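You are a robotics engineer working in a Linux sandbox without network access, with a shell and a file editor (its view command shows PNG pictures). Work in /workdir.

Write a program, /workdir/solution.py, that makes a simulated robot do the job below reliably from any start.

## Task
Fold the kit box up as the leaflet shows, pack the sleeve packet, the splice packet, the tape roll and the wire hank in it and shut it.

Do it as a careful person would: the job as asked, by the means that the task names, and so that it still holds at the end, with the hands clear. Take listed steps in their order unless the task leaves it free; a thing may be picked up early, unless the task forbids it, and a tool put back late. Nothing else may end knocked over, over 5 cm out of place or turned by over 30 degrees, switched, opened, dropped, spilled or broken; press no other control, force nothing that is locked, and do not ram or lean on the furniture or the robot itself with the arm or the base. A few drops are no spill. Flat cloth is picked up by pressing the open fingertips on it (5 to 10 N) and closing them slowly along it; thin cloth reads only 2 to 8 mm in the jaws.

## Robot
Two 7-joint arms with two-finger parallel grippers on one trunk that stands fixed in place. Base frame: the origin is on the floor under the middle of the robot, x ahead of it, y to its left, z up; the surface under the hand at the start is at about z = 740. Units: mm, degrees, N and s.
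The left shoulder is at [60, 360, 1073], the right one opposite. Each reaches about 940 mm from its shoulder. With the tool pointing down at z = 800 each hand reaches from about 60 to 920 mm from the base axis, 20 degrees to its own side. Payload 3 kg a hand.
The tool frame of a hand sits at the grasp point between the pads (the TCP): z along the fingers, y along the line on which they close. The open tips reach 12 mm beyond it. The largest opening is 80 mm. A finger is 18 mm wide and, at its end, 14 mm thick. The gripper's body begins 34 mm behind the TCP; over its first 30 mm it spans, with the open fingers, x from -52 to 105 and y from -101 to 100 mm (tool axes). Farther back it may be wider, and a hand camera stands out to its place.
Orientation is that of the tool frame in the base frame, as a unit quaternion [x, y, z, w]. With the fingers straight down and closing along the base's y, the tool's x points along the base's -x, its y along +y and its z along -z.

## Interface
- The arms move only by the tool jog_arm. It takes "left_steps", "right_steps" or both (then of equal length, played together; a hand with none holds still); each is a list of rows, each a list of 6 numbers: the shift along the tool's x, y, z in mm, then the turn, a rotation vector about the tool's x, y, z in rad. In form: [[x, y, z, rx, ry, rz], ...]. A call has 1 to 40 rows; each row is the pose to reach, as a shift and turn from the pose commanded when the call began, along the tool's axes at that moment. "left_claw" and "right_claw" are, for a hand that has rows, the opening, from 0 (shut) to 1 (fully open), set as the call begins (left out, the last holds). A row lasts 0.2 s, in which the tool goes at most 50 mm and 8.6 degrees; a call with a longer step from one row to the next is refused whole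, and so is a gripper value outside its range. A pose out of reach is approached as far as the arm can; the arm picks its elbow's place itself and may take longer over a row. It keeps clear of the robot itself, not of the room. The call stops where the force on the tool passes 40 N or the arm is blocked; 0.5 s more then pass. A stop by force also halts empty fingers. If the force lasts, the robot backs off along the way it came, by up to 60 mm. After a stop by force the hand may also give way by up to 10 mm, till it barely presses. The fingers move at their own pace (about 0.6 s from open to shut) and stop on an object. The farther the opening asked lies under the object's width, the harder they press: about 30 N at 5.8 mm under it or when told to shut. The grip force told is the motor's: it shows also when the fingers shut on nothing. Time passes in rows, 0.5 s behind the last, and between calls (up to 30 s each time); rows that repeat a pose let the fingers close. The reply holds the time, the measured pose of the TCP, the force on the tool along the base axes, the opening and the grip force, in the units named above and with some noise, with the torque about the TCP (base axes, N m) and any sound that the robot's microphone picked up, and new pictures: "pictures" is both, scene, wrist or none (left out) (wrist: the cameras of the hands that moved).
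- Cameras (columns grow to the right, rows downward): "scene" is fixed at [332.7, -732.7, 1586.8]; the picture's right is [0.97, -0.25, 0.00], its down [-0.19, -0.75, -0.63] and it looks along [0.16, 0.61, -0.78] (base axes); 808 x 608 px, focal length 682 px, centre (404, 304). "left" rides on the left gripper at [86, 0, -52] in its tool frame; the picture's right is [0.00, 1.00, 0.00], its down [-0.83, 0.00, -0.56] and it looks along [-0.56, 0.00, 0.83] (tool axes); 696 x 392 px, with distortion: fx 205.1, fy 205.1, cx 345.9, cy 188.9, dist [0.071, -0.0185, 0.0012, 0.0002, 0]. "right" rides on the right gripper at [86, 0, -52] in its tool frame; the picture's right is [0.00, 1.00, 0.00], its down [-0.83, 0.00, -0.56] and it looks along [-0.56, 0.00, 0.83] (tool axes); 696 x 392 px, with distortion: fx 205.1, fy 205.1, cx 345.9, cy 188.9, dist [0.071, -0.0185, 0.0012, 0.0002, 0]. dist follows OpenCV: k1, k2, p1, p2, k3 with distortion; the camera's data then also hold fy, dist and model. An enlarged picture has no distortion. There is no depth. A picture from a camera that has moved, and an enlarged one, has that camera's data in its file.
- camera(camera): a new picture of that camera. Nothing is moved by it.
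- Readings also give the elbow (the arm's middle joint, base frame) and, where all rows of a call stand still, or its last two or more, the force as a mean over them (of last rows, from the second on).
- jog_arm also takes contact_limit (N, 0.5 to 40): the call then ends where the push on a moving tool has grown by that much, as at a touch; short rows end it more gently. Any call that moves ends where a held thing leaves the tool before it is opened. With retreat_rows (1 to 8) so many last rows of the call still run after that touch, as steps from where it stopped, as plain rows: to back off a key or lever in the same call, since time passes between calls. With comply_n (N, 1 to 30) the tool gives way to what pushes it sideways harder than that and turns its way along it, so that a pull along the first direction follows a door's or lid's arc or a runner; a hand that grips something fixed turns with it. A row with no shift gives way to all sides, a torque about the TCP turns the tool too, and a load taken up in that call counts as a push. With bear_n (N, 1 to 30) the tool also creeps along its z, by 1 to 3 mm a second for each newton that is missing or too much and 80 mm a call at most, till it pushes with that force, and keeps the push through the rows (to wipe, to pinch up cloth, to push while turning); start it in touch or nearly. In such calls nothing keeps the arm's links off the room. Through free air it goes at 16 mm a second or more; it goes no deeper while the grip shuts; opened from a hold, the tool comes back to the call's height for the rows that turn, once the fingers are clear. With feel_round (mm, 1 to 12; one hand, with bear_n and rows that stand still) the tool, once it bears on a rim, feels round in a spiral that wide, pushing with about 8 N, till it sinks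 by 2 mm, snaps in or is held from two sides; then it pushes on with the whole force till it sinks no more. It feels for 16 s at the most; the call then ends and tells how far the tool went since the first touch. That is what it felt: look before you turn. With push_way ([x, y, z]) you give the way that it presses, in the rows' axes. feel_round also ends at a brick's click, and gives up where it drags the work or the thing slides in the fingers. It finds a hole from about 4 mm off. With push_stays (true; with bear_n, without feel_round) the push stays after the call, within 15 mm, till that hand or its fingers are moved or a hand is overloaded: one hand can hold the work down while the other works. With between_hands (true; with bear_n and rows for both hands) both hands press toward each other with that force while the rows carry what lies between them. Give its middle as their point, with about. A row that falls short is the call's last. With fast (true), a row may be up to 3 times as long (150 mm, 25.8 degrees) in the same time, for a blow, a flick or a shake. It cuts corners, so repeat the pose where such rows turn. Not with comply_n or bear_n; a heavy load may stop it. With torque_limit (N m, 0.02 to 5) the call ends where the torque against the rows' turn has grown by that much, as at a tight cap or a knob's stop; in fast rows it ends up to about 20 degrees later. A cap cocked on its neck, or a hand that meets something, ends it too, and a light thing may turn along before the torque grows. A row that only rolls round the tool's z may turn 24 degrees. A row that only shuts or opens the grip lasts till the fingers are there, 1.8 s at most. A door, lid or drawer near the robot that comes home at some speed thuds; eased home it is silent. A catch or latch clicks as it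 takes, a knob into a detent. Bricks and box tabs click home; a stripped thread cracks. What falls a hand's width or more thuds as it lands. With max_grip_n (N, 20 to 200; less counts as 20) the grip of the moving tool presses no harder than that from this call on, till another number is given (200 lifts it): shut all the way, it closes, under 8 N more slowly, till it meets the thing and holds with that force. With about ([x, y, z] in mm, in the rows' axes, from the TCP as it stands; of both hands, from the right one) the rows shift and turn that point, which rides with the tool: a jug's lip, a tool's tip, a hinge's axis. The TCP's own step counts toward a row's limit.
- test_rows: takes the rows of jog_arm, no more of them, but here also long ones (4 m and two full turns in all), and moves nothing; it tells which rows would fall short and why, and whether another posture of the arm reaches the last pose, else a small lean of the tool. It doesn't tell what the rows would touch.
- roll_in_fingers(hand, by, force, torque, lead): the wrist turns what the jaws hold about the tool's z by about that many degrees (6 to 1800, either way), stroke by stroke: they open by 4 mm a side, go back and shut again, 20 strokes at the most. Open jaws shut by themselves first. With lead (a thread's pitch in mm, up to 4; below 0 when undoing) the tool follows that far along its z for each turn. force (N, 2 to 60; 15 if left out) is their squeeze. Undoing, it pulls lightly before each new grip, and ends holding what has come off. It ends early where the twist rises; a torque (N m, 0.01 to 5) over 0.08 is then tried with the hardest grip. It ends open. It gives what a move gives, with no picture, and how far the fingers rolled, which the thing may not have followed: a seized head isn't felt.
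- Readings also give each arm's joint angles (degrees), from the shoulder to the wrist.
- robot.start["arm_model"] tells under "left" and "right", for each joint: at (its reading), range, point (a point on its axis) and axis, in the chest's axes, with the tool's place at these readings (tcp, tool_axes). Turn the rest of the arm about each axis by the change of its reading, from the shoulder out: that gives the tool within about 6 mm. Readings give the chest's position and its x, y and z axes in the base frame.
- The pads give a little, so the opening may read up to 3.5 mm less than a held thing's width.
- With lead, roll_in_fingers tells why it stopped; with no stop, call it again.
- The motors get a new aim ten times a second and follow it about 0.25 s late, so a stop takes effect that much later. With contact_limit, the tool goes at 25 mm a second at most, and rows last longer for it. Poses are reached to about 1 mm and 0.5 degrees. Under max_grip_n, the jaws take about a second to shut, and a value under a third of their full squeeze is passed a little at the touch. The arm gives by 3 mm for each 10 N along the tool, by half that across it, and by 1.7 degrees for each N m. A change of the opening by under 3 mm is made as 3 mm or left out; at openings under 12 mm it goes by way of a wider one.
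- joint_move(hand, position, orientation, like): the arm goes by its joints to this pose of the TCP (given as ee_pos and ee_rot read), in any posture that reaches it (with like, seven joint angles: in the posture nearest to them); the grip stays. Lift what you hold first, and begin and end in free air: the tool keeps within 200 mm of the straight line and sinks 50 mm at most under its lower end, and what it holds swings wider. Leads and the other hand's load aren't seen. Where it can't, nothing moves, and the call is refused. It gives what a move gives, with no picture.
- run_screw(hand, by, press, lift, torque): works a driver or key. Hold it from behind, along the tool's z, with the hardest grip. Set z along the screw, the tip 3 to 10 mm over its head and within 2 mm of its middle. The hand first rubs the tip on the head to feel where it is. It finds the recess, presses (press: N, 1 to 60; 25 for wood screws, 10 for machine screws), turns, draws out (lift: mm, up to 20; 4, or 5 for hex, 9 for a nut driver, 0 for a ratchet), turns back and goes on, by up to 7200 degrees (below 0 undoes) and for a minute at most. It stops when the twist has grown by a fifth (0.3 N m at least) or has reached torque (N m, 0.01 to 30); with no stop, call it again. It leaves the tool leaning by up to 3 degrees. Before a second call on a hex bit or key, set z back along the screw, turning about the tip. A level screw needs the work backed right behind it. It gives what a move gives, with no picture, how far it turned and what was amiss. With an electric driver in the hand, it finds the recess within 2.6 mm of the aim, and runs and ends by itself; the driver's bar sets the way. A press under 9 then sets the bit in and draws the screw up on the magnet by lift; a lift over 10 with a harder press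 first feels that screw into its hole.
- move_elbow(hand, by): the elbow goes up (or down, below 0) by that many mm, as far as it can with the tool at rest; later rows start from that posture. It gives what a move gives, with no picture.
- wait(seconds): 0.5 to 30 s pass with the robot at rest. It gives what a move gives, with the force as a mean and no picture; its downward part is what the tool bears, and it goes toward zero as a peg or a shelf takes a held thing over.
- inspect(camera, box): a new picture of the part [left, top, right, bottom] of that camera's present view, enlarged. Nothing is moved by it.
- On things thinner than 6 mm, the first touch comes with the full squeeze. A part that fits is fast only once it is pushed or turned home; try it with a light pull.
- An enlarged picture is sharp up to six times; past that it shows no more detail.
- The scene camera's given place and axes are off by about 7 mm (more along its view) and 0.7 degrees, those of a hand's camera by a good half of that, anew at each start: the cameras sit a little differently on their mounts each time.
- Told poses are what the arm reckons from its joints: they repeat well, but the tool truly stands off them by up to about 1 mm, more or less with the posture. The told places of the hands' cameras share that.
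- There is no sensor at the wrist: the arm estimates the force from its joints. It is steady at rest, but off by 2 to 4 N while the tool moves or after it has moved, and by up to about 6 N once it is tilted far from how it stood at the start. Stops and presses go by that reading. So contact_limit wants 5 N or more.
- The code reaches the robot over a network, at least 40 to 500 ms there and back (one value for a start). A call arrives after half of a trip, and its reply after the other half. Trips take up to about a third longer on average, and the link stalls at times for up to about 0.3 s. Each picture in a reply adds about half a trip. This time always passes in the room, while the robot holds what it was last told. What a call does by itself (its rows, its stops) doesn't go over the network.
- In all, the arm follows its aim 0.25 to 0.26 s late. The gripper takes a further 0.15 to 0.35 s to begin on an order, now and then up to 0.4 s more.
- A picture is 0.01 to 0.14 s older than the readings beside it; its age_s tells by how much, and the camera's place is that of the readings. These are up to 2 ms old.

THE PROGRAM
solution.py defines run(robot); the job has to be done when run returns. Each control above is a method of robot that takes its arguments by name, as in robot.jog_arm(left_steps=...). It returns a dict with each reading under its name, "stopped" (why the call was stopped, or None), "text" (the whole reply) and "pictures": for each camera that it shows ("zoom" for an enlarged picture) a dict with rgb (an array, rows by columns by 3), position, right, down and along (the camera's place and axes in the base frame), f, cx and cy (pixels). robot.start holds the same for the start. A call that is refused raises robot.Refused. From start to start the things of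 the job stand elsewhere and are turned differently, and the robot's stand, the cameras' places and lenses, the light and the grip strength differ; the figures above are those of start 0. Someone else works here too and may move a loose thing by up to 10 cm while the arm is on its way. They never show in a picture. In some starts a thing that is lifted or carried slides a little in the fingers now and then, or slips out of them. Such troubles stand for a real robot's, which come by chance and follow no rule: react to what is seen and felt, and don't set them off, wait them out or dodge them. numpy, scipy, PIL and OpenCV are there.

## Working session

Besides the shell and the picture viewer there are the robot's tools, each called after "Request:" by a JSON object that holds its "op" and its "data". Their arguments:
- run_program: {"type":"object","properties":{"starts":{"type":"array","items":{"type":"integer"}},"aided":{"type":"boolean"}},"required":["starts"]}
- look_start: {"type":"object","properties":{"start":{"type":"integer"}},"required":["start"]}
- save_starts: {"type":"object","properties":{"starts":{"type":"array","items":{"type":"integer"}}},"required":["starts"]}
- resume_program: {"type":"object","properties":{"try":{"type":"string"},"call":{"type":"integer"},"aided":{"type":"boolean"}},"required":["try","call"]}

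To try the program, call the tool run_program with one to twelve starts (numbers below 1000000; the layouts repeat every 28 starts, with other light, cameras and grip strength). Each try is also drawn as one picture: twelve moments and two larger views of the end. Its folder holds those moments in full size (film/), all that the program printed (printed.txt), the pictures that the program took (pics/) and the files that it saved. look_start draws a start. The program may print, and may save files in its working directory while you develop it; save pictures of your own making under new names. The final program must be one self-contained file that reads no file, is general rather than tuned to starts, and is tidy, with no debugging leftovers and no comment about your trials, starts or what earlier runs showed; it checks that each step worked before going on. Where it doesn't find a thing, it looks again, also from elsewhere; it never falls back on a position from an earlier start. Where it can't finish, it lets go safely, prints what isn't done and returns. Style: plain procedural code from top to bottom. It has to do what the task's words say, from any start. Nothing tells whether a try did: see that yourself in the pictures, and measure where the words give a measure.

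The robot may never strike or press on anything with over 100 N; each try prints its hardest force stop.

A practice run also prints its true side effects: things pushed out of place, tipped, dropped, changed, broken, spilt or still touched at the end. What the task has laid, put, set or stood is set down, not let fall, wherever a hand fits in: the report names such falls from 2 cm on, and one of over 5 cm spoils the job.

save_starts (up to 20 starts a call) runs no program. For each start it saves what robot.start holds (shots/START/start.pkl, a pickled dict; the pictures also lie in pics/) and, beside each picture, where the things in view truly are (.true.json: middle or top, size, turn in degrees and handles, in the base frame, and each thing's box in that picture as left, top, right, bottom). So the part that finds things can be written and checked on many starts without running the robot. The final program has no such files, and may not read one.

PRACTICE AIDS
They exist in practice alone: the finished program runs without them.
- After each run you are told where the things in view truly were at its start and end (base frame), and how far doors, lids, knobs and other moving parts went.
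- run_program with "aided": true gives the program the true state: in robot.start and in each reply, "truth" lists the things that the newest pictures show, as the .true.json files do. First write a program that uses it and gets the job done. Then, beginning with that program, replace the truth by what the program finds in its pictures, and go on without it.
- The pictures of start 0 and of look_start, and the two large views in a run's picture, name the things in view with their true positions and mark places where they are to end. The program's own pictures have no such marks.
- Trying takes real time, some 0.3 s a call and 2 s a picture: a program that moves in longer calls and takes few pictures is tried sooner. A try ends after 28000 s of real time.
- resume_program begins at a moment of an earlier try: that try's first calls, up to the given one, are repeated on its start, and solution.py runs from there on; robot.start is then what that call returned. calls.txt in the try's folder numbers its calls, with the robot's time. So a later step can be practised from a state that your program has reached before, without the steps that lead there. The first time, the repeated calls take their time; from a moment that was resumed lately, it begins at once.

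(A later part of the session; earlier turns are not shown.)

```bash
cd /workdir; python tools/sm.py 071 | cut -c1-1500 | awk '{k=substr($0,8,60); if(!(k in s) || s[k]<2) print; s[k]++}'
```

```text
071_start120 [474 -83 -14] edge 310.0 ends [-620 625] leaf [685 60 -5]; pick tap; put_ tap; pick wir; put_ wir; carr ; cal [459.1, -80.2, 0.3]; #58; l:Ls=7 Rs=1; l:Ls=13 Rs=6; ls:Ls=47; ls:Rs=44; bs:Rs=82 Rf=-1; bs:Ls=84; #180; te:Rf=87; te:Lf=89; te:Rb=87 F=-1; te:Lb=89; #244; lf:F=4 T=5 I=-1; rf:; 
  !!278 snap_tabs ('the right jaws do not hold what they should')  |f [0.3 -90.5 17.7] F[0 -2 -1] w0.0 |b [0.8 175.3 4.9] F[-6 5 24] w79.9
  ; lf:F=18 T=8 I=1; <315 STOP row 2 (right hand): the held thing left the tool; t>; <317 STOP row 2 (right hand): the held thing left the tool; t>; rf:Ls=89 Rs=89 Lf=91 Rf=91 F=90 T=77 I=90; <322 SOUND heard: click, click>; st:Lf=90 Rf=90 T=91 I=88 d[0 -8 -0]; gt:w9.4; #336; rb:; tw:Rw=56; tw:Lw=57 Fl=-4; ff:Fl=58; bw:Rw=89; bw:Lw=88; #432; pick tap; pack tap; pick spl; pack spl; pick sle; pack sle; pick wir; pack wir; #507; pl:B=23; cl:B=50 L=45; (542 look flap:58 n104 0.6% d[-1 -5 -0]); gt:w9.7 I=90; t:Rb=90 T=90 B=88 L=93 Fl=87; #573 DONE t1164
071_start123 [503 -28 1] edge 305.0 ends [-525 715] leaf [705 45 -15]; pick sle; put_ sle; carr ; cal [448.7, -81.9, 0.3]; #42; l:Ls=7 Rs=1; l:Ls=12 Rs=7; ls:Ls=47; ls:Rs=46; bs:Rs=81 Rf=-1 Rb=-1; bs:Ls=84; #163; te:Rf=87; te:Lf=89; te:Rb=87; te:Lb=89; #227; <240 STOP row 4 (right hand): passed its limit at 56 N (the r>; 
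  !!240 lift_front ('a move was stopped: stopped in row 4 (right hand): the force on the tool passed its limit at 56 N (the readings are from after d[-0 13 -1] |f [-0.1 -227.1 26.1] F[-1 0 0] w49.9 |b [1.7 175.9 5.4] F
  ; lf:F=13 T=7; <276 STOP row 6 (right hand): the held thing left the tool; t>; rf:Ls=89 Rs=86 Rf=90 F=89 T=84 I=82; <283 SOUND heard: click, click>; st:T=91 I=88; gt:w9.6 Rs=89 I=89; #297; rb:; tw:Rw=56; tw:Lw=56; ff:T=90 Fl=59; bw:Rw=89; bw:Lw=90; #395; pick tap; pack tap; pick spl; pack spl; pick sle; pack sle; pick wir; pack wir; #478; pl:B=25; cl:B=37 L=32 Fl=47; gt:w9.6; t:Rb=90 B=88 L=93 Fl=86; #544 DONE t1078
071_start127 [415 -109 1] edge 305.0 ends [-675 570] leaf [675 -155 4]; pick sle; put_ sle; pick wir; put_ wir; carr ; cal [458.2, -81.9, 0.1]; #58; l:Ls=7 Rs=1; l:Ls=12 Rs=6; ls:Ls=46; ls:Rs=45; bs:Rs=82; bs:Ls=84; #178; te:Rf=87; te:Lf=90; te:Rb=87; te:Lb=90; #242; <255 STOP row 4 (right hand): passed its limit at 40 N (the r>; 
  !!255 lift_front ('a move was stopped: stopped in row 4 (right hand): the force on the tool passed its limit at 40 N (the readings are from after d[1 11 -1] |f [0.9 -229.5 24.9] F[1 2 -2] w50.1 |b [0.6 175.6 5.3] F[2
  ; lf:F=20 T=1 I=1; <289 STOP row 2 (right hand): the held thing left the tool; t>; rf:Ls=87 Rs=90 Rf=90 F=89 T=92 I=69  tilt2; <297 SOUND heard: click, click>; st:Ls=89 T=90 I=90; gt:w9.8 I=91; #310; rb:; tw:Rw=57; tw:Lw=56; ff:Fl=58; bw:Rw=89; bw:Lw=87; #406; pick tap; pack tap; pick spl; pack spl; pick sle; pack sle; pick wir; pack wir; #488; pl:B=26; cl:I=90 B=50 L=45; gt:w9.6 Lb=88 I=91; t:Lb=90 Rb=90 B=88 L=93 Fl=86; #553 DONE t1096
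071_start136 [561 -56 -13] edge 405.0 ends [-575 670] leaf [835 60 0]; pick wir; put_ wir; carr ; cal [560.4, -81.3, 0.2]; #42; l:Ls=7 Rs=1; l:Ls=14 Rs=6; ls:Ls=46; ls:Rs=47; bs:Rs=81 Rf=-1 Rb=-1; bs:Ls=84; #163; te:Rf=87; te:Lf=90; te:Rb=87; te:Lb=89; #228; lf:F=15 T=5; rf:Rs=89 Rf=90 F=89 T=81 I=86; <264 SOUND heard: click, click>; st:T=90 I=90; gt:w9.6 Ls=89 I=91; #278; rb:; tw:Rw=57; tw:L=-4 Lw=57 Fl=-10; ff:Fl=59; bw:Rw=90; bw:Lw=88; #378; pick tap; pack tap; pick spl; pack spl; pick sle; put_ sle; pack sle; pick sle; pack sle; pick wir; pack wir; #480; pl:B=25; cl:I=90 B=50 L=45; (515 look flap:59 n106 1.0% d[-0 -4 0]); gt:w9.6 I=91; t:Rb=90 I=90 B=88 L=93 Fl=87; #546 DONE t1132
071_start146 [596 -146 15] edge 455.0 ends [-730 520] leaf [885 -50 9]; pick tap; put_ tap; pick wir; put_ wir; carr ; cal [611.0, -81.4, 0.2]; #58; l:Ls=7 Rs=1; l:Ls=13 Rs=6; ls:Ls=46; ls:Rs=45; bs:Rs=82 Rf=-1; bs:Ls=84; #184; te:Rf=87; te:Lf=89; te:Rb=86; te:Lb=90 F=-1; #251; lf:F=20 T=1 I=1; <282 STOP row 2 (right hand): the held thing left the tool; t>; rf:Ls=89 Rf=90 F=89 T=92 I=70; <288 SOUND heard: click, click>; st:I=88; gt:w9.5 Rs=89 I=89; #303; rb:; tw:Rw=57; tw:Lw=56; ff:T=90 Fl=58; bw:Rw=90; bw:Lw=88; #399; pick tap; pack tap; pick spl; pack spl; pick sle; pack sle; pick wir; pack wir; #478; pl:B=23; cl:B=50 L=46; gt:w9.5 Lb=88 F=90; t:Lb=90 Rb=90 B=88 L=93 Fl=87; #548 DONE t1131
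071_start154 [633 -98 33] edge 450.0 ends [-615 630] leaf [895 55 0] d[8 0 1]; pick tapd[8 0 1]; put_ tapd[8 0 1]; pick spld[8 -2 1]; put_ spld[8 -2 1]; pick wird[8 -2 1]; put_ wird[8 -2 1]; carr ; cal [609.4, -82.2, 0.0]; #86; l:Ls=7 Rs=1; l:Ls=14 Rs=6; ls:Ls=47; ls:Rs=46; bs:Rs=81 Rf=-1 Rb=-1; bs:Ls=83; #211; te:Rf=87; te:Lf=90; te:Rb=87; te:Lb=90; #275; lf:F=15 T=6; rf:Ls=89 Rs=89 Rf=90 F=89 T=91 I=71; <309 STOP row 3 (left hand): passed its limit at 103 N (the r>; <312 SOUND heard: click, click>; st:T=90 I=89; gt:w9.4 I=91; #326; rb:B=32; tw:Rw=57; tw:B=30 Lw=57; ff:Fl=59; bw:Rw=89; bw:Lw=88; #423; pick tap; pack tap; pick spl; pack spl; pick sle; pack sle; pick wir; pack wir; #503; pl:I=89 B=24; cl:B=50 L=45; gt:w9.6 Lb=88 I=90; t:Lb=90 Rb=90 B=88 L=93 Fl=86; #569 DONE t1160
```

```bash
cd /workdir; ls; wc -l src/*.py; cat src/30_tray.py
```

```text
dev
pics
runs
shots
solution.py
src
src_052
src_067
start0
tools
view
  207 src/00_base.py
  387 src/10_see.py
  444 src/20_look.py
  256 src/30_tray.py
  179 src/40_lid.py
   39 src/50_pack.py
   93 src/60_shut.py
   19 src/90_run.py
 1624 total


# ---------------------------------------------------------------- the side walls

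def pad(hand, s):
    """The lower edge of the pad on side s of a wide open hand that closes along X."""
    return 0, 40 * s * END[hand], 12


def carry_edge(hand, offset, way, newtons, poses):
    """Push against the card's edge just so hard that friction takes it up through the poses.

    Gives how far the finger has sunk past the last one."""
    def lean_on(point, turn, push, slack, tries, mm):
        for _ in range(tries):
            move({hand: [at(point + push * way, turn, offset)]}, mm=mm, deg=3)
            missing = newtons + (force(hand) - zero) @ way
            push += np.clip(0.7 * missing, -2, 4)
            if missing < slack:
                return push
        raise RuntimeError('the edge slipped off the finger')

    way = np.array(way, float)
    point, turn = poses[0]
    move({hand: [at(point - 7 * way + [0, 0, z], turn, offset) for z in (50, 6, 6)]}, mm=20)
    sync(hand)
    zero = force(hand)
    lower = np.zeros(3)
    for _ in range(3):
        # The card is thin, so a finger that has ridden up on the way is set again.
        move({hand: [at(point - 5 * way, turn, offset)]}, mm=1.5)
        push = lean_on(point - lower, turn, 3.0, 1.5, 7, 2)
        excess = where(hand, offset)[2] - point[2]
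        if excess < 1.1:
            break
        lower[2] += excess - 0.6
    for index, (point, turn) in enumerate(poses[1:]):
        push = lean_on(point, turn, push, 3, 4, 6 if index else 2)
    return (where(hand, offset) - point) @ way


def lever(s, again):
    """Start a side's crease: one hand pins that side while the other lifts the opposite edge."""
    lifter, pinner, apart, start, top = (BACK, FRONT, 48, 0, 30) if s == NEAR else (FRONT, BACK, 95, 2.5, 32)
    turn, offset, y = rot('y', -2.4 * s) @ across(lifter), pad(lifter, -s), 15 + END[lifter] * apart / 2
    move({lifter: [at((-s * 152, y, 50), turn, offset)], pinner: [at((s * 126, 30 - y, 50), across(pinner, 18))]}, jaws={lifter: 80, pinner: 0})
    press(pinner, s * 126, 30 - y, across(pinner, 18), 22)

    def edge(degrees, radius, drop=0):
        c, n = cos_sin(degrees)
        return np.array([s * (91.5 - radius * c), y, 0.2 + 236 * n - drop])

    carry_edge(lifter, offset, (s, 0, 0), 7 + again,
               [(edge(start + degrees, 236.5 - degrees ** 2 / 220, 236 * cos_sin(start)[1]), turn) for degrees in (0, 1.5, 5, 10, 16, 23, top)])
    down = [edge(degrees, 229) for degrees in (24, 17, 10)] + [(-s * 158, y, 38), (-s * 158, y, 90)]
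    move({lifter: [at(point, turn, offset) for point in down]}, mm=10)
    ease_off(pinner)


def wall_point(s, y, degrees, lean, push=0):
    """Where a pad that leans outward must have its lower edge to hold a side wall at this angle."""
    (c, n), (lean_c, lean_n) = cos_sin(degrees), cos_sin(lean)
    if degrees < 90 - lean:
        x, z = 53.5 * c + 1.5 * n, 1.5 + 53.5 * n - 1.5 * c
        below = min(4 + max(0, degrees - 35) / 4, 12, (z - FINGER * lean_n) / lean_c)
        x, z = x - lean_n * below - push, z - lean_c * below
    else:
        x, z = 41.5 * c + (1.5 - push) * n, 1.5 + 41.5 * n - (1.5 - push) * c
    return np.array([s * (91.5 + x), y, z])


def wall_path(s, y, lean, angles, push=0):
    return [at(wall_point(s, y, degrees, lean, push), rot('y', lean * s) @ across(FRONT), pad(FRONT, s)) for degrees in angles]


def lift_side(s, again):
    """Stand a side wall up by its edge while the other hand holds the floor down."""
    if fold(('side', s)) < 3 and fold(('side', -s)) < 20:
        lever(s, again)
        look()
    turn, offset, y = rot('y', 7 * s) @ across(FRONT), pad(FRONT, s), -42
    move({FRONT: [at((s * 152, y - 30, 70), turn, offset)], BACK: [at((-14 * s, 45, 70), across(BACK, 14))]})
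    hold_down(BACK, -14 * s, 45, 22)
    sunk = carry_edge(FRONT, offset, (-s, 0, 0), 10 + again,
                      [(wall_point(s, y, degrees, 7) - [0, 0, 0.7 * (again > 0)], turn) for degrees in (6, 11, 17, 24, 32, 42)])
    move({FRONT: wall_path(s, y, 7, (52, 62, 72, 82, 90), sunk + 2)}, mm=6)
    move({FRONT: wall_path(s, y, 7, (80, 65, 50, 40)) + wall_path(s, y, 7, [40], -12) + [at((s * 148, y, 75), turn, offset)]}, mm=12)
    ease_off(BACK)


def bend_side(s, again):
    """Bend a side wall far past upright and hold it there, so that it springs back to about upright."""
    turn, offset, y = rot('y', 15 * s) @ across(FRONT), pad(FRONT, s), 55
    hold_down(BACK, 0, 175, 22)
    move({FRONT: [at((s * 145, y, 85), turn, offset)] + wall_path(s, y, 15, [40], -10)}, mm=25)
    move({FRONT: wall_path(s, y, 15, (45, 58, 72, 85, 98, 110, 120, 130, 142 - 2.5 * s + 4 * again), 2)}, mm=6)
    wait(10)
    move({FRONT: wall_path(s, y, 15, (125, 110, 95, 80, 65, 55))}, mm=10)
    move({FRONT: wall_path(s, y, 15, [55], -8) + [at((s * 130, y, 80), turn, offset)]}, mm=15)
    ease_off(BACK)


def raise_sides():
    spread_elbows()
    for action, least, order in ((lever, 4, (NEAR, FAR)), (lift_side, 32, (NEAR, FAR)), (bend_side, 82, (FAR, NEAR))):
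        for s in order:
            fold_until(('side', s), least, action)


# ---------------------------------------------------------------- the ears

def twist_ear(s, e, again):
    """Pinch an ear and turn it far past square about its crease."""
    hand, holder = (FRONT, BACK) if e == END[FRONT] else (BACK, FRONT)
    start, top = np.clip(fold(('ear', s, e)), 0, 90), 150 - 2 * s + 3 * again
    flip = 180 if (hand, s) == (BACK, NEAR) else 0

    def pose(degrees, z=34):
        c, n = cos_sin(degrees)
        return at((s * (92.5 - 45 * n), e * (93.2 + 45 * c), z), rot('z', s * e * (degrees - 90) + flip) @ DOWN)

    hold_down(holder, 0, -e * 175, 18)
    move({hand: [pose(max(start, 20), 110), pose(start, 80)]}, jaws={hand: 50})
    move({hand: [pose(start)]}, mm=12)
    pinch(hand, 0.8, 6, 20)
    move({hand: [pose(degrees) for degrees in np.linspace(start, top, 11)]}, deg=8)
    wait(6)
    move({hand: [pose(degrees) for degrees in (135, 120, 105, 90)]})
    move({hand: still(hand, 4) + [pose(90, 80)]}, mm=15, jaws={hand: 30})
    ease_off(holder)


def turn_ears_in():
    for e in END.values():
        for s in (FAR, NEAR):
            fold_until(('ear', s, e), 81, twist_ear)


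# ---------------------------------------------------------------- the front wall

def leading(opening):
    """The lower edge of the pad on the lid's side, of a hand that closes along Y."""
    return 0, opening / 2, 12


def trailing(opening):
    return 0, -opening / 2, 12


KNUCKLE = leading(50 + 2 * FINGER)


def strip_point(degrees, radius):
    """A point under the strip of front wall and inner wall, were it to stay straight."""
    c, n = cos_sin(degrees)
    return np.array([0, -96.6 - radius * c - 1.5 * n, 0.2 + radius * n - min(degrees / 20, 1) * 1.5 * c])


def strip_path(*steps):
    return [at(strip_point(degrees, radius), along(-lean), KNUCKLE) for degrees, radius, lean in steps]


def lift_front():
    """Bend the strip up by its edge, so far that a finger fits under it afterwards."""
    move({FRONT: [at((0, -216, 70), DOWN, KNUCKLE)]}, jaws={FRONT: 50})
    sunk = carry_edge(FRONT, KNUCKLE, (0, 1, 0), 5.5, [(strip_point(degrees, radius), along(-lean)) for degrees, radius, lean
                                                       in ((0, 112, 0), (3, 112, 3), (9, 112, 11), (17, 111, 21))])
    move({FRONT: strip_path((28, 108.5 - sunk, 33), (40, 108 - sunk, 35), (50, 107 - sunk, 28), (60, 106 - sunk, 20))}, mm=6)
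    move({FRONT: strip_path((45, 110, 30), (30, 112, 25), (17, 116, 15), (8, 116, 8))}, mm=10)


def press_wall_top(y, turn, offset, newtons):
    """With the front wall between the open jaws, press on its top with the palm."""
    for z in (6, 3, 1, -0.5, -2, -3.5):
        if force(FRONT)[2] < newtons:
            move({FRONT: [at((0, y, z), turn, offset)] * 2}, mm=1.5)


def roll_front():
    """Stand the front wall up and lay the inner wall over the ears, ending with the wall between the jaws."""
    shift, turn = panel_frames()['inner wall']
    edge_height = (shift + turn @ [0, -208.5, 0])[2] - TABLE
    if fold('wall top') + fold('inner wall') > 50:
        behind = [(-150, 90, 45), (-145, 38, 45), (-122, 42, 42), (-110, 47, 35), (-100, 50, 25)]
        move({FRONT: [at((0, -150, 130), along(-30), trailing(50))]}, jaws={FRONT: 50})
        move({FRONT: [at((0, y, z), along(-lean), trailing(50)) for y, z, lean in behind]}, mm=8)
    else:
        if edge_height < 24:
            lift_front()
        else:
            move({FRONT: [at((0, -235, 110), DOWN, KNUCKLE)] + strip_path((8, 135, 8))}, mm=25, jaws={FRONT: 50})
        move({FRONT: strip_path((8, 113, 8), (14, 106, 15), (25, 100, 26), (38, 98, 33), (50, 98, 35), (60, 98, 35),
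                                (70, 98, 30), (80, 98, 25), (90, 97, 20))}, mm=8)
        move({FRONT: [at(rot('x', -degrees) @ [0, -1.5, radius] + [0, -96.6, 54.5], along(-lean), KNUCKLE)
                      for degrees, radius, lean in ((22, 45, 15), (45, 46, 10), (60, 48, 10), (75, 52, 10))]}, mm=6)
    move({FRONT: [at((0, -99, 53), along(-10), trailing(50))]}, mm=3)
    for z, lean, opening in ((50, 8, 46), (46, 4, 43), (38, 4, 43), (27, 4, 37), (18, 0, 33)):
        move({FRONT: [at((0, -97.5 - 0.06 * z, z), along(-lean), trailing(opening))] * 2}, mm=4, jaws={FRONT: opening})
        if force(FRONT)[2] > 27:
            raise RuntimeError('the inner wall is caught on the ears')
    # Unless the wall's top is creased flat, it would spring up and draw the tabs out again.
    press_wall_top(-100, along(6), trailing(33), 28)
    wait(6)
    move({FRONT: [at((0, -99, 17), DOWN, trailing(33))]}, mm=4)
    for opening in (26, 19):
        move({FRONT: [at((0, -98.5, 16), DOWN, trailing(opening))] * 2}, mm=4, jaws={FRONT: opening})


def snap_tabs():
    """Squeeze and draw the inner wall against the front wall, then press on their top until the tabs click home."""
    def pull(*steps):
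        return {FRONT: [at((0, y, z), along(3), leading(24)) for y, z in steps]}

    for _ in range(4):
        width = reading(FRONT, 'gripper_width')
        move({FRONT: [at((0, width - 98.1, 16), along(8), leading(width + 10))] * 3}, mm=4, jaws={FRONT: width + 10}, max_grip_n=200)
        move({FRONT: [at((0, width - 98.1, 16), along(8), leading(width + 5))] * 4}, mm=4, jaws={FRONT: 0})
        check_hold(FRONT, 5, 40)
        if reading(FRONT, 'gripper_width') < 14:
            break
    for y in (-101, -103, -105):
        move(pull((y, 17), (y, 17), (y, 17)), mm=3, jaws={FRONT: 24})
        move(pull((y, 7), (y + 11, 7)), mm=2)
        press_wall_top(y + 11, along(3), leading(24), 22)
        move(pull((y + 11, 17)), mm=6)
        if state['clicks'] > 1:
            break
    move({FRONT: [at((0, -93, z), along(3)) for z in (17, 17, 17, 75)]}, mm=10, jaws={FRONT: 60})


def grip_tray():
    """Pinch the double front wall."""
    move({FRONT: [at((0, -93.3, z), DOWN) for z in (90, 70)]}, mm=25, jaws={FRONT: 40})
    move({FRONT: [at((0, -93.3, 34), DOWN)]}, mm=9)
    pinch(FRONT, 6, 11.5)


def fold_front():
    state['clicks'] = 0
    hold_down(BACK, 0, 175, 21)
    roll_front()
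    snap_tabs()
    ease_off(BACK)


def lock_front():
    for _ in range(5):
        attempt(fold_front)
        look({'front wall': range(90, -1, -15), 'wall top': (82, 55, 25, 10, 0), 'inner wall': (98, 40, 15, 0)},
             {('side', NEAR): [87], ('side', FAR): [87]})
        if state['clicks'] and fold('front wall') > 80 and attempt(grip_tray):
            expect({'front wall': 90, 'wall top': 82, 'inner wall': 98})
            for s in (NEAR, FAR):
                expect({('side', s): 89.5, ('ear', s, END[FRONT]): 90})
            return
    raise RuntimeError('the front wall does not stay locked')
```

```bash
cd /workdir; cat src/00_base.py
```

```text
"""Fold the kit box as the leaflet shows, pack the four things in it and shut it.

Most poses are given in the box frame: the origin lies on the table under the middle of the box's
floor, X points away from the robot, Y toward the lid and Z up. Where the lid lies to the robot's
right, that frame is a mirror image and the two hands swap their parts. Units: mm, degrees, N, s.
"""
import contextlib
import itertools
import re

import cv2
import numpy as np
from scipy.optimize import least_squares
from scipy.spatial.transform import Rotation

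TABLE = 740.0
TABLE_LENGTH = 1250
SIDES = ('left', 'right')
OUTWARD = {'left': 1, 'right': -1}
FRONT, BACK = 'front', 'back'            # the hand at the front wall and the hand at the lid
END = {FRONT: -1, BACK: 1}
NEAR, FAR = -1, 1
DOWN = np.diag([-1.0, 1.0, -1.0])        # fingers down, closing along y
AXES = dict(zip('xyz', np.eye(3)))
TIP = (0, 0, 12)
FINGER = 14.5

state = {}


# ---------------------------------------------------------------- frames and poses

def rot(axis, degrees):
    return cv2.Rodrigues(AXES[axis] * np.radians(float(degrees)))[0]


def cos_sin(degrees):
    return np.cos(np.radians(degrees)), np.sin(np.radians(degrees))


def wrap(degrees, period=360):
    return (degrees + period / 2) % period - period / 2


def yaw_of(turn):
    return np.degrees(np.arctan2(-turn[0, 1], turn[1, 1]))


def side_of(hand):
    if hand in SIDES:
        return hand
    return 'left' if END[hand] * state['mirror'] > 0 else 'right'


def box_frame():
    x, y, yaw = state['model']['place']
    return np.array([x, y, TABLE]), rot('z', yaw) * [1, state['mirror'], 1]


def at(point, turn, offset=TIP):
    """The TCP's pose that puts a point of the tool on a point of the box frame."""
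    origin, axes = box_frame()
    return origin + axes @ (np.array(point, float) - turn @ offset), axes @ turn * [1, state['mirror'], 1]


def across(hand, lean=0):
    """Fingers closing along X, the camera toward the hand's own end, leaning that way."""
    return rot('x', -END[hand] * lean) @ rot('z', -END[hand] * 90) @ DOWN


def along(lean=0):
    """Fingers closing along Y, the hand leaning toward the lid's end."""
    return rot('x', -lean) @ DOWN


def raised(pose, by):
    return pose[0] + [0, 0, by], pose[1]


# ---------------------------------------------------------------- moving and feeling

def reading(hand, name):
    return np.array(state['reply'][f'{side_of(hand)}_{name}'], float)


def aim(hand):
    return state['aim'][side_of(hand)]


def sync(*hands):
    """Go on from where the hands are measured to be, which takes out the arms' standing error."""
    for hand in hands:
        state['aim'][side_of(hand)] = reading(hand, 'ee_pos'), Rotation.from_quat(reading(hand, 'ee_rot')).as_matrix()


def force(hand):
    return box_frame()[1].T @ reading(hand, 'wrist_force')


def where(hand, offset=TIP):
    """Where a point of the tool is measured to be, in the box frame."""
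    origin, axes = box_frame()
    turn = Rotation.from_quat(reading(hand, 'ee_rot')).as_matrix() * [1, state['mirror'], 1]
    return axes.T @ (reading(hand, 'ee_pos') + turn @ offset - origin)


def row(start, pose):
    return np.r_[start[1].T @ (pose[0] - start[0]), Rotation.from_matrix(start[1].T @ pose[1]).as_rotvec()]


def in_rows(paths, mm, deg):
    """Cut the hands' paths into equally many short steps."""
    poses = {side: [aim(side)] for side in paths}
    for i in range(max(map(len, paths.values()))):
        legs = {side: row(poses[side][-1], path[min(i, len(path) - 1)]) for side, path in paths.items()}
        need = max(max(np.linalg.norm(leg[:3]) / mm, np.degrees(np.linalg.norm(leg[3:])) / deg) for leg in legs.values())
        count = max(1, int(np.ceil(need - 1e-6)))
        for side, leg in legs.items():
            place, turn = poses[side][-1]
            for share in np.arange(1, count + 1) / count:
                poses[side].append((place + turn @ leg[:3] * share, turn @ Rotation.from_rotvec(leg[3:] * share).as_matrix()))
    return {side: path[1:] for side, path in poses.items()}


def move(paths, mm=40, deg=8, jaws=None, **options):
    """Take the hands through their poses. Tells whether a touch that was asked for ended the move."""
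    todo = in_rows({side_of(hand): path for hand, path in paths.items()}, mm, deg)
    options.update({side_of(hand) + '_claw': float(width) / 80 for hand, width in (jaws or {}).items()})
    harmless = ['left the tool'] + [side + ' hand' for side in SIDES if side not in todo]
    stops = 0
    while any(todo.values()):
        steps = {side + '_steps': [row(aim(side), pose).tolist() for pose in path[:40]] for side, path in todo.items()}
        reply = state['reply'] = state['robot'].jog_arm(**steps, **options)
        state['clicks'] += ' '.join(re.findall(r'heard:.*', reply['text'])).count('click')
        stopped = reply['stopped']
        if stopped:
            done = int((re.findall(r'row (\d+)', stopped) or [40])[0])
            rest = {side: todo[side][min(done, len(todo[side])) - 1:] if side in todo else [aim(side)] for side in SIDES}
            sync(*SIDES)
            stops += 1
            if stops < 4 and any(words in stopped for words in harmless):
                # A stop slackens both arms, so one that holds the box down leans on it again.
                todo = in_rows(rest, mm, deg)
                continue
            if 'contact_limit' in options:
                return True
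            raise RuntimeError('a move was stopped: ' + stopped)
        for side, path in todo.items():
            state['aim'][side] = last = path[:40][-1]
            if any(key.startswith(side) and 'out of reach' in key for key in reply):
                sync(side)
                if np.linalg.norm(aim(side)[0] - last[0]) > 20:
                    raise RuntimeError(f'the {side} arm does not reach its pose')
        todo = {side: path[40:] for side, path in todo.items()}
        if any(todo.values()):
            todo = in_rows(todo, mm, deg)
    return False


def still(hand, rows=2):
    return [aim(hand)] * rows


def lift(*hands, by=80, mm=40):
    move({hand: [raised(aim(hand), by)] for hand in hands}, mm=mm)


def wait(seconds):
    state['reply'] = state['robot'].wait(seconds=seconds)


def press(hand, x, y, turn, newtons, top=3):
    """Set the fingertips on the card and lean on it."""
    z = top + 9 * abs(turn[2, 0])
    sync(hand)
    move({hand: [at((x, y, z + 3.5), turn)] * 2}, mm=15)
    sync(hand)
    zero = force(hand)[2]
    z -= 0.2 * newtons
    for _ in range(5):
        move({hand: [at((x, y, z), turn)]}, mm=1)
        missing = newtons - (force(hand)[2] - zero)
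        if missing < 2.5:
            return
        z -= min(4, 0.35 * missing)
    raise RuntimeError('the fingers found nothing to hold down')


def hold_down(hand, x, y, newtons, lean=14, jaws=80, top=3):
    move({hand: [at((x, y, top + 67), across(hand, lean))]}, jaws={hand: jaws})
    press(hand, x, y, across(hand, lean), newtons, top)


def ease_off(hand):
    lift(hand, by=15, mm=5)
    lift(hand)


def pinch(hand, least, most, newtons=200):
    """Shut the jaws and make sure that they hold something of the right thickness."""
    move({hand: still(hand, 1)}, jaws={hand: 0}, max_grip_n=newtons)
    check_hold(hand, least, most)


def check_hold(hand, least, most):
    if not least < reading(hand, 'gripper_width') < most:
        raise RuntimeError(f'the {side_of(hand)} jaws do not hold what they should')
```

```bash
cd /workdir; ls runs/071_start154 | head -30; cat tools/tr.sh; bash tools/tr.sh 071_start154 295 316 | cut -c1-260; grep -n -i "stop" runs/071_start154/log.txt | cut -c1-400
```

```text
c0000_lay_out.pkl
c0006_lay_out.pkl
c0025_lay_out.pkl
c0051_lay_out.pkl
c0067_lay_out.pkl
c0077_lay_out.pkl
c0086_raise_sides.pkl
c0089_raise_sides.pkl
c0111_raise_sides.pkl
c0133_raise_sides.pkl
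c0158_raise_sides.pkl
c0181_raise_sides.pkl
c0196_raise_sides.pkl
c0211_turn_ears_in.pkl
c0227_turn_ears_in.pkl
c0243_turn_ears_in.pkl
c0259_turn_ears_in.pkl
c0275_lock_front.pkl
c0323_lock_front.pkl
c0326_shape_lid.pkl
c0388_shape_lid.pkl
c0405_shape_lid.pkl
c0423_pack.pkl
c0425_pack.pkl
c0444_pack.pkl
c0464_pack.pkl
c0487_pack.pkl
c0503_shut_lid.pkl
c0506_shut_lid.pkl
c0522_shut_lid.pkl
#!/bin/bash
awk -v a=$2 -v b=$3 '$1>=a&&$1<=b' /workdir/runs/$1*/trace.txt | sed 's/  */ /g' | case "$4" in f) sed 's/|b.*//';; b) sed 's/|f[^|]*//';; *) cat;; esac
295 552 roll_front Ls=89 Rs=88 Lf=110 T=60 I=45 d[3 2 -0] |f [1.6 -75.8 47.3] F[-3 2 17] w42.9 |b [1.0 175.2 5.0] F[-3 2 21] w79.5
296 554 roll_front Lf=90 Rf=90 F=88 T=86 I=48 d[3 2 -0] |f [0.4 -79.8 28.9] F[1 2 3] w36.2 |b [1.0 175.2 4.9] F[-4 2 22] w79.5
297 556 roll_front Ls=90 Rs=90 F=90 T=97 I=50 d[3 2 -0] |f [0.3 -81.2 19.0] F[0 2 4] w32.3 |b [1.0 175.2 4.9] F[-4 2 22] w79.5
298 559 press_wall_top I=59 d[3 2 -0] |f [0.5 -82.8 7.9] F[-2 0 10] w32.5 |b [1.0 175.2 4.9] F[-4 2 21] w79.5
299 560 press_wall_top d[3 2 -0] |f [0.6 -82.7 7.8] F[-6 0 17] w32.6 |b [1.0 175.2 5.0] F[-3 2 21] w79.5
300 561 press_wall_top d[3 2 -0] |f [0.7 -82.7 7.7] F[-6 1 21] w32.6 |b [1.0 175.2 5.0] F[-3 2 21] w79.5
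301 562 press_wall_top d[3 2 -0] |f [0.7 -82.8 7.7] F[-8 0 25] w32.6 |b [1.0 175.2 5.0] F[-2 2 20] w79.5
302 563 press_wall_top d[3 2 -0] |f [0.7 -82.8 7.7] F[-9 0 28] w32.6 |b [1.0 175.2 5.0] F[-2 1 20] w79.5
303 564 press_wall_top d[3 2 -0] |f [0.9 -82.8 7.7] F[-11 -1 32] w32.6 |b [1.0 175.2 5.0] F[-2 1 20] w79.5
304 571 roll_front d[3 2 -0] |f [1.0 -82.8 7.7] F[-10 -1 32] w32.6 |b [1.1 175.1 5.0] F[-2 1 20] w79.5
305 573 roll_front Lf=90 Rf=90 F=89 T=96 I=56 L=1 d[2 1 -0] |f [-0.4 -81.3 16.3] F[0 2 1] w32.5 |b [1.1 174.8 4.9] F[-3 2 22] w79.5
306 574 roll_front I=62 L=0 d[2 1 -0] |f [0.2 -85.6 15.6] F[0 1 2] w25.3 |b [1.1 174.8 4.9] F[-3 2 21] w79.5
307 575 roll_front T=91 I=71 d[2 1 -0] |f [-0.4 -87.2 16.1] F[1 4 3] w21.8 |b [1.2 174.6 4.9] F[-2 1 21] w79.5
308 577 snap_tabs Ls=89 T=88 I=74 d[2 1 -0] |f [0.3 -91.4 17.6] F[2 5 1] w32.2 |b [1.2 174.4 5.0] F[-2 0 20] w79.5
309 578 snap_tabs F=90 T=72 I=108 d[3 5 -0] |f [1.3 -90.2 18.8] F[0 0 4] w10.4 |b [3.1 177.0 6.1] F[3 -1 2] w79.5
310 579 snap_tabs d[3 5 -0] |f [0.7 -90.3 19.1] F[2 0 6] w10.6 |b [3.1 176.8 4.7] F[2 5 22] w79.7
311 582 snap_tabs T=77 I=103 L=1 d[2 -3 -0] |f [-1.9 -105.7 18.0] F[0 16 -1] w26.1 |b [2.5 169.9 4.8] F[4 -6 21] w79.5
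312 585 snap_tabs Lf=91 Rf=91 T=80 I=99 L=0 d[2 -3 -0] |f [-0.2 -102.7 11.1] F[-2 -1 9] w24.5 |b [2.5 170.0 4.8] F[4 -6 20] w79.5
313 586 press_wall_top d[2 -3 -0] |f [-0.2 -102.6 11.1] F[-4 0 11] w24.5 |b [2.5 170.0 4.8] F[4 -6 20] w79.5
314 587 press_wall_top T=83 I=96 d[2 -3 -0] |f [-0.1 -102.3 10.7] F[-6 -1 17] w24.5 |b [2.5 170.1 4.8] F[4 -6 20] w79.5
315 588 press_wall_top T=88 I=91 d[2 -3 -0] |f [0.1 -101.9 10.2] F[-7 -2 19] w24.5 |b [2.5 170.1 4.8] F[5 -6 20] w79.5
316 589 press_wall_top T=90 I=90 d[2 -2 -0] |f [0.2 -101.7 10.1] F[-8 -2 22] w24.5 |b [2.5 170.0 4.8] F[5 -6 20] w79.5
73:309  578   STOP row 3 (left hand): passed its limit at 103 N (the r
95:435  858   STOP row 13 (left hand): changed by as much as was asked
116:477  945   STOP row 13 (right hand): changed by as much as was aske
126:497  989   STOP row 13 (left hand): changed by as much as was asked
```

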